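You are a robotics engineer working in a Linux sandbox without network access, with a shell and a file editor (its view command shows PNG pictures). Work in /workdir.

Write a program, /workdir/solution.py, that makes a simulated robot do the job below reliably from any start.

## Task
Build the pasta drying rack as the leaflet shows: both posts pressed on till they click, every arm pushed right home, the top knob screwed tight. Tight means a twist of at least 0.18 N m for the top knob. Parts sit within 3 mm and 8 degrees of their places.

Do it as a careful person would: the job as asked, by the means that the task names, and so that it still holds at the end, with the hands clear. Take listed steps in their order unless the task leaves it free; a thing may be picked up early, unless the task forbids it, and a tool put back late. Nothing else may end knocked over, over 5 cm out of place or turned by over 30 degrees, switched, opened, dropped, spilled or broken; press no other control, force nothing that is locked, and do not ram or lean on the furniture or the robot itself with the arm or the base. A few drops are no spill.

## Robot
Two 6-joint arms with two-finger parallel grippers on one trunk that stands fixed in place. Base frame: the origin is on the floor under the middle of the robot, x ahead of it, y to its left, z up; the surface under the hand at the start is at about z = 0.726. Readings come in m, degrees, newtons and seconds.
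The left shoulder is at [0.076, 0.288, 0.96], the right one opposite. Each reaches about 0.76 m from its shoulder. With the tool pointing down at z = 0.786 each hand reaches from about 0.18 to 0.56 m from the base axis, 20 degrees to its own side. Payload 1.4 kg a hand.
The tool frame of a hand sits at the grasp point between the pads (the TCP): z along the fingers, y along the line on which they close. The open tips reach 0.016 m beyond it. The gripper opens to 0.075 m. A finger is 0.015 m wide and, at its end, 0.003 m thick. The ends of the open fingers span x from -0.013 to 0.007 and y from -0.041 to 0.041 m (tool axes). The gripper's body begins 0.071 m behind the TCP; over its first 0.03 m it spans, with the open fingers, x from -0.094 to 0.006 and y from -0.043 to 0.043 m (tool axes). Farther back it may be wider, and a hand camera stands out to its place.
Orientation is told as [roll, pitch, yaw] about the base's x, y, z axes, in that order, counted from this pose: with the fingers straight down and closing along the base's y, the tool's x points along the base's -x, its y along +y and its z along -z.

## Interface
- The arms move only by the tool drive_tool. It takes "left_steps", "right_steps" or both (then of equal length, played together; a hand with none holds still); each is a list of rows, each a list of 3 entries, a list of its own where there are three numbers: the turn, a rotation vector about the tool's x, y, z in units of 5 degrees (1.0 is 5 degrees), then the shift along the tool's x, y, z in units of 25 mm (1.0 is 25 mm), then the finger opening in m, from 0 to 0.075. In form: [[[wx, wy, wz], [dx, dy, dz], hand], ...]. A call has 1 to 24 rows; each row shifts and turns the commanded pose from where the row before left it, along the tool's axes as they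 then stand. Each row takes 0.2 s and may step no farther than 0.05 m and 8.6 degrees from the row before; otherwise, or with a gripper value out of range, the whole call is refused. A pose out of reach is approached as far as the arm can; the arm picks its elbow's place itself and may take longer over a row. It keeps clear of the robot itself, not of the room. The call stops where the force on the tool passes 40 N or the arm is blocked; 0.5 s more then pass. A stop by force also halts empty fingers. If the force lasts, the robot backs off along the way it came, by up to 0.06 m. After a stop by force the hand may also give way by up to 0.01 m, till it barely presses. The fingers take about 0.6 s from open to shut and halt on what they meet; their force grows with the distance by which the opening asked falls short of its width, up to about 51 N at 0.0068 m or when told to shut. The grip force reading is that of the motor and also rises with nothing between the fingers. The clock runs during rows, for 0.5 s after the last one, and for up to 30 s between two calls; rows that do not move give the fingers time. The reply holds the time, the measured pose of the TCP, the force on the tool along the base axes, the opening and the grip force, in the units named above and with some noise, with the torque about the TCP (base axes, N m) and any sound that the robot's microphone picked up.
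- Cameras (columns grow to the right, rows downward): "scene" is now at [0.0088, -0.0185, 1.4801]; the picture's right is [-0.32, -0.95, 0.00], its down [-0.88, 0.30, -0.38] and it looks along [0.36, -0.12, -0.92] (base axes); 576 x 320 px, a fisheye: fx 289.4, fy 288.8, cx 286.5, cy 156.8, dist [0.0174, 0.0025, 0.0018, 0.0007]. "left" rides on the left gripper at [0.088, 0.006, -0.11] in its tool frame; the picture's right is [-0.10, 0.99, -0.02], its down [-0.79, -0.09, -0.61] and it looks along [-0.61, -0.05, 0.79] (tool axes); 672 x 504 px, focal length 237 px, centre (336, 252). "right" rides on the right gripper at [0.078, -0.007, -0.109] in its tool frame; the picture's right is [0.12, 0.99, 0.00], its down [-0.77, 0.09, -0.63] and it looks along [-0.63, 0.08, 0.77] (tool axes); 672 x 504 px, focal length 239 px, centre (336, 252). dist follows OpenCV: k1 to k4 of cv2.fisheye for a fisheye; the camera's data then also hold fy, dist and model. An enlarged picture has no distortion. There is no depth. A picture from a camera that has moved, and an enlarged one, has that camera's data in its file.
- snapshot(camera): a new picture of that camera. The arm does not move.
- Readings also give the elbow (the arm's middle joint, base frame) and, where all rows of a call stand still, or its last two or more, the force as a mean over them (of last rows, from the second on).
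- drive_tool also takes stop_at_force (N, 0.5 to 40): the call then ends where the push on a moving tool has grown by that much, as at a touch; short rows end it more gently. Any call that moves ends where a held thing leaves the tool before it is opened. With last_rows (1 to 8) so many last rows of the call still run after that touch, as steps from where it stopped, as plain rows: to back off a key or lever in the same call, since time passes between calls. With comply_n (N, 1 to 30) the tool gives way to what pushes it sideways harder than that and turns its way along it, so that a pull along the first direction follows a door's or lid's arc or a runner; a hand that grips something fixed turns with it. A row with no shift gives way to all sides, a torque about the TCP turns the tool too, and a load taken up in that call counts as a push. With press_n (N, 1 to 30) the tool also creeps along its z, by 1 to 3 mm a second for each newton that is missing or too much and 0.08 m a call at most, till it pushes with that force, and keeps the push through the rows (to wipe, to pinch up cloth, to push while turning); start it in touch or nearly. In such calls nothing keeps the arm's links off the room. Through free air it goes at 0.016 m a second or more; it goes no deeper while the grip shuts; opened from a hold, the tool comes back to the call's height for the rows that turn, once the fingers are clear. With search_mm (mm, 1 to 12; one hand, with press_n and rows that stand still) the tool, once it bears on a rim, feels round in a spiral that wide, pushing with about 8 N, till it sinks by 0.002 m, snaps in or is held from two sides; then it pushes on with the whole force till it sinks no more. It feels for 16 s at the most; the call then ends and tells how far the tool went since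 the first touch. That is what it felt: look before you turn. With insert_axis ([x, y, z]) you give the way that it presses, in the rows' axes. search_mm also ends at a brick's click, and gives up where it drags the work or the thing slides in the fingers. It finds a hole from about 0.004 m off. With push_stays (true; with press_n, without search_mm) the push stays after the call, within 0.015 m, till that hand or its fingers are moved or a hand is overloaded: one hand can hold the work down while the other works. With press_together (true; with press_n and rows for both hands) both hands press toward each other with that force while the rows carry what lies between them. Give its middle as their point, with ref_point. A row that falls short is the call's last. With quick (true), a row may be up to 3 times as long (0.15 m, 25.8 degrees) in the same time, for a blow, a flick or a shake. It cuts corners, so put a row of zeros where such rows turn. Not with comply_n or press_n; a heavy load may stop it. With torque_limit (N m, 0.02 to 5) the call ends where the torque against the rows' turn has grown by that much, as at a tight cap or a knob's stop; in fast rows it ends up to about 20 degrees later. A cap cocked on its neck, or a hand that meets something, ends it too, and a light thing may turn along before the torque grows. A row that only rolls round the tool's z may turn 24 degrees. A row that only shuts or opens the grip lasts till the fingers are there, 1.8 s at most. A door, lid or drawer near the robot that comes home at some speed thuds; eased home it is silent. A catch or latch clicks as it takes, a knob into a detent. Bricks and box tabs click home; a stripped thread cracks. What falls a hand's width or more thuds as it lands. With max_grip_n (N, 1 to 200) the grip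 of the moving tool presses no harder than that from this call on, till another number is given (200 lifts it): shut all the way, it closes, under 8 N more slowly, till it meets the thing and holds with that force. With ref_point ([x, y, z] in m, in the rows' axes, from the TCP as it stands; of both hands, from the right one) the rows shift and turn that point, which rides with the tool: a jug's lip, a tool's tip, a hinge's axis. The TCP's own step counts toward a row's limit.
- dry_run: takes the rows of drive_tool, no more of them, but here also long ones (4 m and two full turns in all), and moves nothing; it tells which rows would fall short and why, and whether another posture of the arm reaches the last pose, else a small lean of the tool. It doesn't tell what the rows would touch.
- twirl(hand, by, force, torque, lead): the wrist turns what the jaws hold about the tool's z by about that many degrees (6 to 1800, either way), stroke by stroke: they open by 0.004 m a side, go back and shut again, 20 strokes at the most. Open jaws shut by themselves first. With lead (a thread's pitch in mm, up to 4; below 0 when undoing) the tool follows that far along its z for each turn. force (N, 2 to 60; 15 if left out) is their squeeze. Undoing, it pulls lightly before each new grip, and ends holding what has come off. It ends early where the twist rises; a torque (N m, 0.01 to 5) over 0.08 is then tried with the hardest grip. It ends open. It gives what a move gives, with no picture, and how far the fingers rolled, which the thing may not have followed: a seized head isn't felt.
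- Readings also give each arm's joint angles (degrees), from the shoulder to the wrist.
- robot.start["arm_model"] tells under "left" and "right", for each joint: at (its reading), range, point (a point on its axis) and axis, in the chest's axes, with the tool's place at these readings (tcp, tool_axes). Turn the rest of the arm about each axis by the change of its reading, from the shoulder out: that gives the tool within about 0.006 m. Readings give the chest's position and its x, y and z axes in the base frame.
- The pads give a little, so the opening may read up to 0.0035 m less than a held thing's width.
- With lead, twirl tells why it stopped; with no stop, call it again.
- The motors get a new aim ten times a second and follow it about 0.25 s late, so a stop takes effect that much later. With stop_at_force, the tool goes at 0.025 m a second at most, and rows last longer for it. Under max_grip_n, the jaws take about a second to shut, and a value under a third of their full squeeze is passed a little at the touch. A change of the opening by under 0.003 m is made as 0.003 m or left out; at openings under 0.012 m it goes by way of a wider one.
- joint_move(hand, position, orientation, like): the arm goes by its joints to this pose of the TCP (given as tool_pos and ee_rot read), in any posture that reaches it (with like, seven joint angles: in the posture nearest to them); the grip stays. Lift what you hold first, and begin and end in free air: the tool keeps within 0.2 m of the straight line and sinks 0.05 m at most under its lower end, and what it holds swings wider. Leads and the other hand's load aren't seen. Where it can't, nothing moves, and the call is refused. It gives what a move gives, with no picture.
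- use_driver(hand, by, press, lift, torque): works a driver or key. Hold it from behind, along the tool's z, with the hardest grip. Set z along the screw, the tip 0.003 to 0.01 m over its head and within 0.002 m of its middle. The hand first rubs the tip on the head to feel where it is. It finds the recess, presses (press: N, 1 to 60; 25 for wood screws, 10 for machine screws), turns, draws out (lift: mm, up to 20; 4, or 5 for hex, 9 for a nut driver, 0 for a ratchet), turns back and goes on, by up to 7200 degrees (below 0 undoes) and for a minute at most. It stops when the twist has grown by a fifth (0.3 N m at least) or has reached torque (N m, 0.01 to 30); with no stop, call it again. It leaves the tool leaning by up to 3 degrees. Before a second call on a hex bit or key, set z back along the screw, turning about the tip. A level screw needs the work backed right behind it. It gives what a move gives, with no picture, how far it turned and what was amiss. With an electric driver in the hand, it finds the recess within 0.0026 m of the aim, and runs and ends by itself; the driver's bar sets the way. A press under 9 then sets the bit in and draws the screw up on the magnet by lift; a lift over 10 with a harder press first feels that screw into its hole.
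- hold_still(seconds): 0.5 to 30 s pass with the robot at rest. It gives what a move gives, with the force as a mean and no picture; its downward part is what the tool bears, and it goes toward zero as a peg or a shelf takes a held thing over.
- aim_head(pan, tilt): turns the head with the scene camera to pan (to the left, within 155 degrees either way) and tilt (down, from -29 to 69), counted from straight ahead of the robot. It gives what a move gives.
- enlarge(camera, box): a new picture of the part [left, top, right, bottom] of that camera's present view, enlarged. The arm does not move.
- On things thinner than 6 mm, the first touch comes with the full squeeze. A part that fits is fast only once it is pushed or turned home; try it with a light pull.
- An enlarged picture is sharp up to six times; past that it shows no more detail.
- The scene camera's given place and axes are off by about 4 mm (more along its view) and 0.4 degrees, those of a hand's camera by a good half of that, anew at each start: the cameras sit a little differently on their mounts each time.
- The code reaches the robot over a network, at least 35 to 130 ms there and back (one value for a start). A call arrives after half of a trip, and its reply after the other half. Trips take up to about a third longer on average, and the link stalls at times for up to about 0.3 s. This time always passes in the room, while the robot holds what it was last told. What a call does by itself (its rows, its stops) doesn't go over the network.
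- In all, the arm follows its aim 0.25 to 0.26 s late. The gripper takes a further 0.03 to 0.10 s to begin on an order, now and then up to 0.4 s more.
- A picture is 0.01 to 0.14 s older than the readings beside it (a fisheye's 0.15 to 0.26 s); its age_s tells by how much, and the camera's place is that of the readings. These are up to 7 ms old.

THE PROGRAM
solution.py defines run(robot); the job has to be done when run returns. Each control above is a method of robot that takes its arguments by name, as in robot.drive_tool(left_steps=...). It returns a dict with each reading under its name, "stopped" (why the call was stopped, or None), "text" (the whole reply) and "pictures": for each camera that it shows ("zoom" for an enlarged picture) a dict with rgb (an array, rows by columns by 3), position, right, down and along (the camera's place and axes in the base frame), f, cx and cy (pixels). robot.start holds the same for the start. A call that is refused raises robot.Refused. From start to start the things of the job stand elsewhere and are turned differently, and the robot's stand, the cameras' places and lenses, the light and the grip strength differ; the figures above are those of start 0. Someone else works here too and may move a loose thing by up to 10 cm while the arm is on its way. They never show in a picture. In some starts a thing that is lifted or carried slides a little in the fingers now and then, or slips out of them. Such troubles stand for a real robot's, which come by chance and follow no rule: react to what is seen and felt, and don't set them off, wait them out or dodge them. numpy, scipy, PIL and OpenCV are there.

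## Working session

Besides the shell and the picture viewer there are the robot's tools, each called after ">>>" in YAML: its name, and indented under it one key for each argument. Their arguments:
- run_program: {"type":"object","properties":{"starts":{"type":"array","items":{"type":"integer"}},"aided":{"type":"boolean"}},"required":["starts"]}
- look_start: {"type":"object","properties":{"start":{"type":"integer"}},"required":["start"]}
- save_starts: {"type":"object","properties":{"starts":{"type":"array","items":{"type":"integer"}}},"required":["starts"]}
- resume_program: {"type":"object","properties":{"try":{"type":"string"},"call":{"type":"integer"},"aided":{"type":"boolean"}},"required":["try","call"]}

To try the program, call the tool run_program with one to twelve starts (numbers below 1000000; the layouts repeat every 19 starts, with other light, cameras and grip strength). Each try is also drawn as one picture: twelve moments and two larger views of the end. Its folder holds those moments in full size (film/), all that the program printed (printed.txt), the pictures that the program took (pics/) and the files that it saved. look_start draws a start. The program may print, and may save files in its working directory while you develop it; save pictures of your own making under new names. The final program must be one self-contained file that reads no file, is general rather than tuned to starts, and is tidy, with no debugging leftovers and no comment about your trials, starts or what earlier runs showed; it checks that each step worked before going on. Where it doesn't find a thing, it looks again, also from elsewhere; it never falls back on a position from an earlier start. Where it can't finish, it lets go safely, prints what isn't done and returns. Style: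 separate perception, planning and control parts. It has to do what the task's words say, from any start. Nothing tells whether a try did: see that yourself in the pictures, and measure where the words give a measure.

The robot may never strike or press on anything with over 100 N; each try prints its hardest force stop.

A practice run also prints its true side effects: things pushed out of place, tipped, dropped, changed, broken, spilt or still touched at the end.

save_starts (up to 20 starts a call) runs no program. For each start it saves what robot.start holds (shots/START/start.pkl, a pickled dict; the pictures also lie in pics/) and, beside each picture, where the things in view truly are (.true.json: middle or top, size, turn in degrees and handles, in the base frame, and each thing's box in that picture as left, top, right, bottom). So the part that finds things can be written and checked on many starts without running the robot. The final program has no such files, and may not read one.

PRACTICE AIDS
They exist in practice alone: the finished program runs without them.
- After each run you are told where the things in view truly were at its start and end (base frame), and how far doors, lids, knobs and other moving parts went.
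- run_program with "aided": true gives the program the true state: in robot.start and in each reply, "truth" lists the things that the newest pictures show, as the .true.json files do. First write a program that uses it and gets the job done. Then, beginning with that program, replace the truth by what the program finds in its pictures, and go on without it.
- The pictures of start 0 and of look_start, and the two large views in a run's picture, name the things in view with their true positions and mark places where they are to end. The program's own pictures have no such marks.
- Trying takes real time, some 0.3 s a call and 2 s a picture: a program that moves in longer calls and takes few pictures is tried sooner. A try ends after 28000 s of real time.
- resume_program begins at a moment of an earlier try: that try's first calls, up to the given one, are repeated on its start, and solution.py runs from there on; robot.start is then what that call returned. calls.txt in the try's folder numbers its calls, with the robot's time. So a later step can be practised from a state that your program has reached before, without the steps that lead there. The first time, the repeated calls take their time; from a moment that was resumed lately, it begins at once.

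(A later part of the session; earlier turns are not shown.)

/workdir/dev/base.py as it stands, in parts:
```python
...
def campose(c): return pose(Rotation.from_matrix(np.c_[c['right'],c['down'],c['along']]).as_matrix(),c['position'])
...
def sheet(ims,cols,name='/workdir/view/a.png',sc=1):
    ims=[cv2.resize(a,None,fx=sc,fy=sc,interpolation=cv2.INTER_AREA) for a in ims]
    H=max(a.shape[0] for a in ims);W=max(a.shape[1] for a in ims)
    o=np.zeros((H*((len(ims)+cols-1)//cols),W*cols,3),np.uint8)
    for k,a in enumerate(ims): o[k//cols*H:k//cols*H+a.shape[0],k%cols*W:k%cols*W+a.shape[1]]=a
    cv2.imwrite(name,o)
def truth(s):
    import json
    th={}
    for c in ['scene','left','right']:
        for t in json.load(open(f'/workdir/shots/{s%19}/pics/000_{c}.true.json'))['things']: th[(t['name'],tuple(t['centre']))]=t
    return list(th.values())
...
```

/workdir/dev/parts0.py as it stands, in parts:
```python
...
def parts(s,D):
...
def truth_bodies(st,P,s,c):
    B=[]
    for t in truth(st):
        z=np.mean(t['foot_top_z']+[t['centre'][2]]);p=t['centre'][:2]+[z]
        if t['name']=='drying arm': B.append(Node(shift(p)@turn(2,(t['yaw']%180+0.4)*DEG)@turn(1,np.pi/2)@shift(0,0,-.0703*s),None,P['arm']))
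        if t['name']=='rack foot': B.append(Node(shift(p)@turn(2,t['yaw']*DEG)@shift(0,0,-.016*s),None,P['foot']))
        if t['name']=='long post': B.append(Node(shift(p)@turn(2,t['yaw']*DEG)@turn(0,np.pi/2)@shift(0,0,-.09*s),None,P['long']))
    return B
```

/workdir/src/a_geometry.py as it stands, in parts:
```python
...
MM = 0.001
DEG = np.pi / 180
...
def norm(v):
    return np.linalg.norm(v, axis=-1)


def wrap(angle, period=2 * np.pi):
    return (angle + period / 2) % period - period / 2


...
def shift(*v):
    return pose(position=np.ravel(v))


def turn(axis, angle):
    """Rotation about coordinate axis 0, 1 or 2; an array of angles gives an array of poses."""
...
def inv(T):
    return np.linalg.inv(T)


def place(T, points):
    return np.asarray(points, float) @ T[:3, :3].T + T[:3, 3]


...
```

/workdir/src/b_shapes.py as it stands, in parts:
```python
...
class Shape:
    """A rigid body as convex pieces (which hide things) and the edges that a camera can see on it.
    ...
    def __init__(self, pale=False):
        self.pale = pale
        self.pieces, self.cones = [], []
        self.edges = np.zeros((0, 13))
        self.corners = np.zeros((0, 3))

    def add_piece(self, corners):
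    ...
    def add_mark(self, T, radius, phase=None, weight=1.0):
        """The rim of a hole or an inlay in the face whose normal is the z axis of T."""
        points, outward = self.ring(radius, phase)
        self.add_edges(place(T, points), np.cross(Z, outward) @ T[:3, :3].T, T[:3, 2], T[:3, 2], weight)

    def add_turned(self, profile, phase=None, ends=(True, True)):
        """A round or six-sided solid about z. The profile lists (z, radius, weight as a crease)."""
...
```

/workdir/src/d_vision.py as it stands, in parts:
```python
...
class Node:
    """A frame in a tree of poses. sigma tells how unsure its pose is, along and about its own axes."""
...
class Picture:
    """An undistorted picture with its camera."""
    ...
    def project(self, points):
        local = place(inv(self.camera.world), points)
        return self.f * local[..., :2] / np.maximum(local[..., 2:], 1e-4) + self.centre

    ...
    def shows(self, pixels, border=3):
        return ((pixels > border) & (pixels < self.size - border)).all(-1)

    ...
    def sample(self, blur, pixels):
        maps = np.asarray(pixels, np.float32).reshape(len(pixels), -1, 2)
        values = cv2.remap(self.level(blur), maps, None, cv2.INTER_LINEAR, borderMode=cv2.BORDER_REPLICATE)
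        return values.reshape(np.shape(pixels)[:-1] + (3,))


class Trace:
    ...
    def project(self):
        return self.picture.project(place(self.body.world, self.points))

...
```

View /workdir/view/a.png

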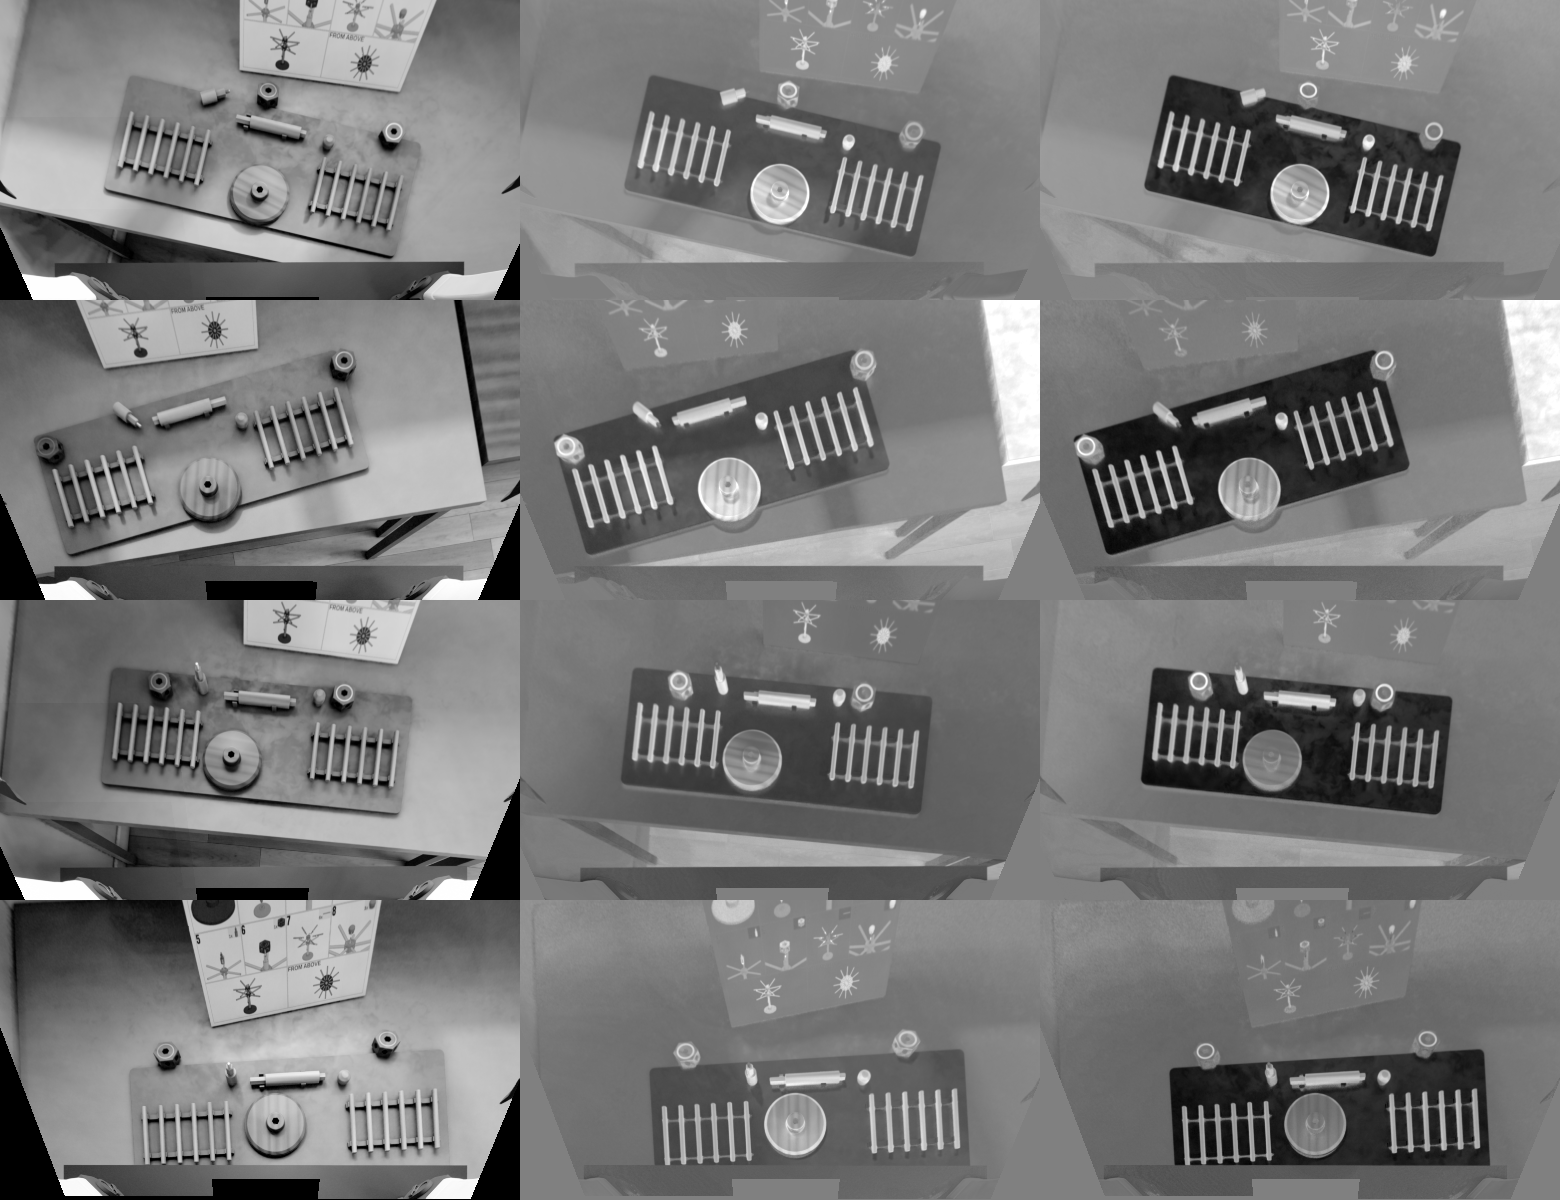

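```bash
cd /workdir && cat > src/c_parts.py <<'EOF'
def box(x, y, z):
    return np.array(list(itertools.product(x, y, z)), float) * MM


def prism(axis, centre, radius, span):
    """The corners of an eight-sided stand-in for a cylinder along a coordinate axis; lengths in mm."""
    spokes = turn(axis, (np.arange(8) + 0.5) * np.pi / 4)[:, :3, (axis + 1) % 3] * radius * 1.08
    return np.vstack([spokes + centre + np.eye(3)[axis] * end for end in span]) * MM


def beads(start, end, radius):
    """A row of overlapping balls, each as x, y, z and radius."""
    count = 1 + int(np.ceil(norm(np.subtract(end, start)) / (1.2 * radius)))
    return np.c_[np.linspace(start, end, count), np.full(count, radius)]


def wreath(reach, z, radius, count):
    return np.c_[turn(2, (np.arange(count) + 0.5) * 2 * np.pi / count)[:, :3, 0] * reach + z * Z, np.full(count, radius)]


def place_balls(T, balls):
    return np.c_[place(T, balls[:, :3]), balls[:, 3]]


class Kit:
    """The rack's parts. Each stands on its origin with z up; sizes are in mm of a kit of scale 1."""

    COUNT = {"foot": 1, "long post": 1, "hub": 2, "arm": 12, "short post": 1, "knob": 1}
    HEIGHT = {"foot": 32, "long post": 180, "hub": 24.3, "arm": 140.6, "short post": 72, "knob": 29}
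    HEX, HUB_FLAT, HOLE_HEIGHT, HOLE_SLOPE, HOLE_DEPTH = 7.5, 26.25, 14.35, 10 * DEG, 15

    def __init__(self, scale):
        self.resize(scale)

    def resize(self, scale):
        self.mm = scale * MM
        self.shapes = {kind: Shape(pale=kind not in ("foot", "hub")) for kind in self.COUNT}
        foot, post, hub, arm, stub, knob = self.shapes.values()
        six, flat = self.HEX, self.HUB_FLAT

        self._turned(foot, [(0, 75, 0), (12, 75, 0.3), (17, 69.25, 1)])
        self._turned(foot, [(17, 22.5, 0), (31, 20.5, 0.5), (32, 19.5, 0.5)], None, (False, True))
        foot.add_mark(shift(32 * self.mm * Z), six * self.mm, 0, 2.0)
        foot.balls = np.r_[wreath(66, 8.5, 9, 30), wreath(50, 8.5, 9, 18), wreath(32, 8.5, 9, 12), wreath(12, 22, 10, 8)]

        self._turned(post, [(0, six - 1.1, 0.5), (1.1, six, 0.5), (14.7, six, 0)], 0, (True, False))
        self._turned(post, [(14.7, 12, 0.5), (15.7, 13, 0.5), (141.3, 13, 0.5), (142.3, 12, 0.5)])
        self._turned(post, [(142.3, six, 0), (178.9, six, 0.5), (180, six - 1.1, 0.5)], 0, (False, True))
        post.balls = np.r_[beads(8 * Z, 8 * Z, 8.5), beads(25 * Z, 132 * Z, 13), beads(150 * Z, 172 * Z, 8.5)]

        self._turned(hub, [(0, flat - 0.8, 0.5), (0.8, flat, 0.5), (23.5, flat, 0.5), (24.3, flat - 0.8, 0.5)], 0)
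        for radius, phase in ((17.5, None), (20.75, None), (six, 0)):
            hub.add_mark(shift(24.3 * self.mm * Z), radius * self.mm, phase)
        hub.add_mark(turn(0, np.pi), six * self.mm, 0)
        for k in range(6):
            hub.add_mark(self.mouth(k) @ turn(1, self.HOLE_SLOPE), 6 * self.mm)
        hub.balls = np.r_[wreath(18, 12, 12.5, 6), beads(12 * Z, 12 * Z, 12.5)]

        self._turned(arm, [(0, 4.7, 0.3), (0.8, 5.5, 0.3), (139.8, 5.5, 0.3), (140.6, 4.7, 0.3)])
        arm.balls = beads(4 * Z, 136.6 * Z, 5.8)

        self._turned(stub, [(0, 12, 0.5), (1, 13, 0.5), (36, 13, 0.5), (37, 12, 0.5)])
        self._turned(stub, [(37, six, 0), (59.2, six, 0.5), (60.3, six - 1.1, 0.5)], np.pi / 6, (False, True))
        self._turned(stub, [(60.3, 3, 0), (72, 3, 0)], None, (False, True))
        stub.add_mark(turn(0, np.pi), six * self.mm, 0)
        stub.balls = np.r_[beads(11 * Z, 26 * Z, 13), beads(44 * Z, 53 * Z, 8.5), beads(64 * Z, 68 * Z, 4)]

        self._turned(knob, [(0, 12.1, 0.5), (6.75, 12.1, 0), (11, 15, 0), (21, 15, 0), (27, 10.25, 0), (29, 6, 0)])
        knob.balls = beads(15 * Z, 15 * Z, 15)
        for shape in self.shapes.values():
            shape.balls = shape.balls * self.mm

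    def _turned(self, shape, profile, phase=None, ends=(True, True)):
        shape.add_turned([(z * self.mm, r * self.mm, weight) for z, r, weight in profile], phase, ends)

    def mouth(self, k):
        """The mouth of a hub's k-th hole, with z pointing out along the hole."""
        at = np.array([self.HUB_FLAT, 0, self.HOLE_HEIGHT]) * self.mm
        return turn(2, k * np.pi / 3) @ shift(at) @ turn(1, np.pi / 2 - self.HOLE_SLOPE)


EOF
python - <<'EOF'
import re
s=open('/workdir/src/b_shapes.py').read()
s=s.replace("        self.corners = np.zeros((0, 3))\n","        self.corners, self.balls = np.zeros((0, 3)), np.zeros((0, 4))\n")
open('/workdir/src/b_shapes.py','w').write(s)
EOF
cat > dev/s1.py <<'EOF'
exec(open('dev/parts0.py').read())
import glob
ims=[]
for s in range(19):
    L=pickle.load(open(glob.glob(f'runs/00[78]_start{s}/log.pkl')[0],'rb'))
    ps=[Picture(c,Node(campose(c))) for c in L[2:]]
    tr=truth(s);f=[t for t in tr if t['name']=='rack foot'];A=[t for t in tr if t['name']=='drying arm'];sc=np.mean([t['size'][0] for t in A])/.14;zb=np.mean([t['centre'][2] for t in A])-.014*sc
    def ortho(G):
        tot=np.zeros(G.shape);n=np.zeros(G.shape[:2]+(1,))+1e-9
        for p in ps:
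            u=p.project(G);w=p.shows(u,0)[...,None];tot+=w*p.sample(0.8,u);n+=w
        return tot/n
    x,y=np.meshgrid(np.arange(0.85,0.1,-.002),np.arange(.7,-.7,-.002),indexing='ij');G=np.stack([x,y,x*0+zb],-1);c=ortho(G)
    gb=c[...,1]/2+c[...,2];m=(gb<np.median(gb)-0.13).astype(np.uint8);m[x<0.2]=0;m=cv2.morphologyEx(m,cv2.MORPH_OPEN,np.ones((3,3)))
    n,lab,st,_=cv2.connectedComponentsWithStats(m);k=1+st[1:,4].argmax();(cx,cy),(a,b),ang=cv2.minAreaRect(G[lab==k][:,:2].astype(np.float32))
    if a>b:a,b,ang=b,a,ang+90
    ang=wrap(ang*DEG,np.pi);B=shift(cx,cy,zb)@turn(2,ang)@shift(a/2,0,0)
    loc=lambda t:(place(inv(B),t['centre'])/sc/MM)
    la=np.array([loc(t) for t in A])
    print(s,'%.3f'%sc,(np.array([a,b])/sc/MM).round(),(B[:2,3]).round(2),'%.0f'%(ang/DEG),'foot',[loc(t)[:2].round() for t in f],'post',[loc(t).round() for t in tr if t['name']=='long post'],'arms',np.median(la[:,0]).round(),np.sort(la[:,1]).round().astype(int))
    if s in(9,15,13,1):
        x,y=np.meshgrid(np.arange(120,-330,-1.),np.arange(400,-400,-1.),indexing='ij');c=ortho(place(B,np.stack([x,y,x*0+8],-1)*sc*MM))
        ims.append(cv2.cvtColor(np.clip((c[...,0]-3.3)*130,0,255).astype(np.uint8),cv2.COLOR_GRAY2BGR))
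sheet(ims,2)
EOF
python dev/s1.py
```

```text
0 0.993 [305. 771.] [ 0.59 -0.04] -13 foot [array([-235.,  -15.])] post [array([-68.,  -6.,  13.])] arms -184.0 [-350 -311 -272 -232 -194 -155  144  182  221  261  300  338]Traceback (most recent call last):
  File "/workdir/dev/s1.py", line 5, in <module>
    L=pickle.load(open(glob.glob(f'runs/00[78]_start{s}/log.pkl')[0],'rb'))
                       ~~~~~~~~~~~~~~~~~~~~~~~~~~~~~~~~~~~~~~~~~~^^^
IndexError: list index out of range
```

View /workdir/view/a.png

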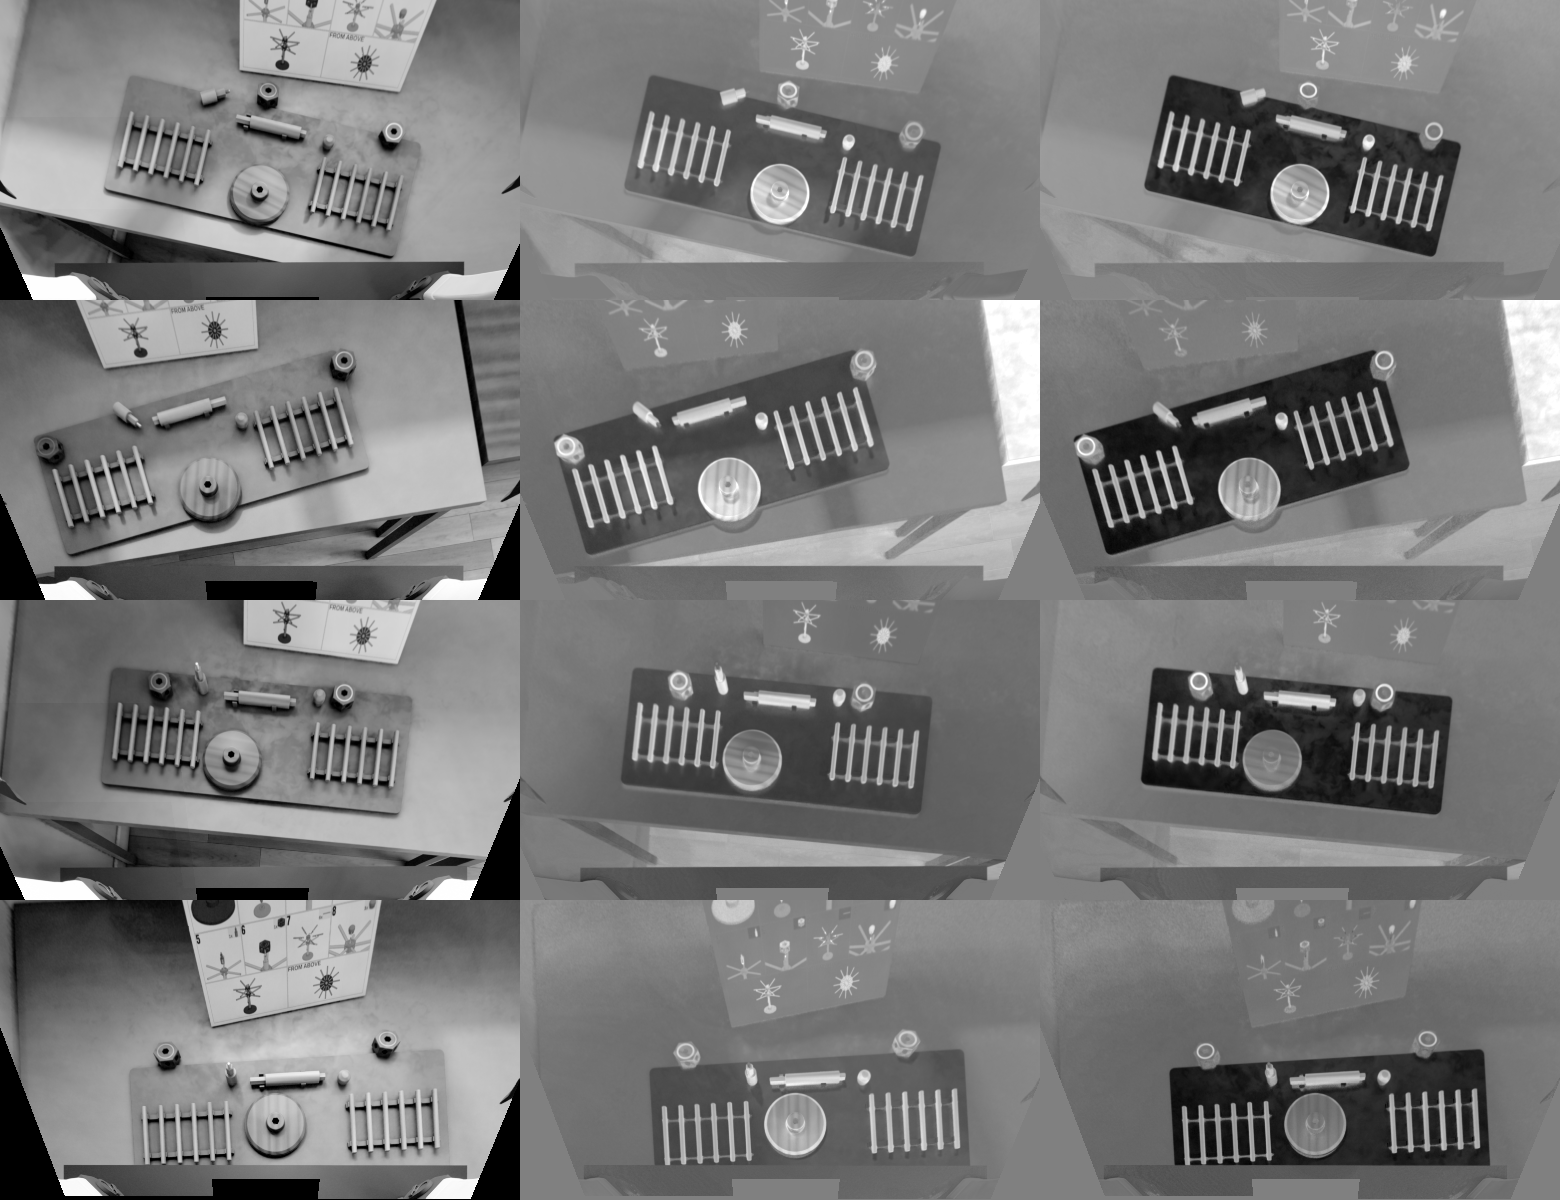

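```bash
cd /workdir && sed -i 's/for s in range(19):/for s in [0,20]+list(range(2,19)):/; s/in(9,15,13,1)/in(15,13)/' dev/s1.py && python dev/s1.py
```

```text
0 0.993 [305. 771.] [ 0.59 -0.04] -13 foot [array([-235.,  -15.])] post [array([-68.,  -6.,  13.])] arms -184.0 [-350 -311 -272 -232 -194 -155  144  182  221  261  300  338]
20 1.000 [305. 772.] [ 0.52 -0.22] -16 foot [array([-194.,   60.])] post [array([-53.,   5.,  13.])] arms -170.0 [-340 -302 -262 -209 -184 -144  154  194  233  272  312  350]
2 1.000 [304. 763.] [0.51 0.21] 19 foot [array([-222.,   -7.])] post [array([-65.,  14.,  13.])] arms -181.0 [-333 -293 -254 -215 -175 -136  163  202  242  281  320  359]
3 1.057 [301. 765.] [ 0.5  -0.12] -14 foot [array([-239.,   38.])] post [array([-51.,   3.,  12.])] arms -168.0 [-343 -304 -265 -225 -186 -146  152  191  230  269  308  348]
4 1.007 [301. 767.] [ 0.47 -0.15] -10 foot [array([-221.,   -6.])] post [array([-54.,   0.,  13.])] arms -172.0 [-345 -307 -267 -228 -189 -149  149  189  213  267  306  345]
5 1.007 [301. 763.] [0.57 0.17] 14 foot [array([-224.,    5.])] post [array([-62.,  -2.,  13.])] arms -178.0 [-348 -308 -269 -230 -190 -152  146  186  225  264  303  343]
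6 1.064 [274. 764.] [ 0.47 -0.07] 3 foot [array([-165.,   45.])] post [array([-60.,  11.,  13.])] arms -176.0 [-335 -296 -257 -218 -178 -140  160  198  238  277  316  355]
7 1.057 [280. 762.] [ 0.5  -0.06] 0 foot [array([-196.,  -18.])] post [array([-65.,   9.,  13.])] arms -182.0 [-336 -296 -257 -218 -179 -140  159  199  237  276  316  355]
8 1.000 [302. 768.] [0.5 0.1] 8 foot [array([-165.,   -9.])] post [array([-53.,   1.,  13.])] arms -169.0 [-345 -305 -267 -227 -189 -149  148  188  227  266  305  344]
9 1.050 [305. 769.] [0.63 0.19] 16 foot [array([-249.,    2.])] post [array([-61.,  -4.,  13.])] arms -177.0 [-348 -310 -270 -232 -192 -153  144  184  223  262  301  340]
10 1.014 [304. 767.] [ 0.56 -0.06] -2 foot [array([-261.,  -36.])] post [array([-62.,   7.,  13.])] arms -179.0 [-323 -299 -260 -221 -182 -142  157  196  236  274  314  353]
11 1.036 [304. 770.] [ 0.55 -0.1 ] -9 foot [array([-212.,   -6.])] post [array([-59.,  -8.,  13.])] arms -176.0 [-354 -315 -276 -236 -197 -158  142  181  220  259  299  338]
12 1.064 [298. 758.] [0.52 0.15] 9 foot [array([-199.,   -1.])] post [array([-50.,   4.,  13.])] arms -167.0 [-340 -301 -262 -223 -184 -145  154  193  233  272  311  350]
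13 1.029 [301. 762.] [0.64 0.07] 0 foot [array([-198.,   -4.])] post [array([-65.,   3.,  13.])] arms -182.0 [-342 -303 -264 -225 -186 -147  152  191  213  268  308  347]
14 1.036 [306. 775.] [ 0.58 -0.04] -12 foot [array([-205.,  -47.])] post [array([-64.,  -2.,  13.])] arms -181.0 [-347 -309 -269 -230 -191 -152  146  185  225  263  303  342]
15 1.057 [300. 764.] [0.52 0.1 ] 12 foot [array([-261.,   34.])] post [array([-53.,   8.,  13.])] arms -172.0 [-350 -311 -272 -232 -194 -154  144  183  222  262  301  340]
16 1.050 [280. 770.] [0.5  0.05] 0 foot [array([-233.,    0.])] post [array([-69.,   3.,  13.])] arms -186.0 [-345 -306 -267 -227 -188 -149  142  190  230  269  308  348]
17 1.000 [303. 765.] [ 0.66 -0.01] -6 foot [array([-208.,   60.])] post [array([-54.,   7.,  13.])] arms -170.0 [-338 -299 -260 -221 -181 -142  155  195  234  273  312  352]
18 1.050 [300. 762.] [ 0.57 -0.02] 9 foot [array([-223.,   22.])] post [array([-53.,  -4.,  13.])] arms -169.0 [-349 -310 -271 -231 -192 -153  146  184  224  263  302  341]
```

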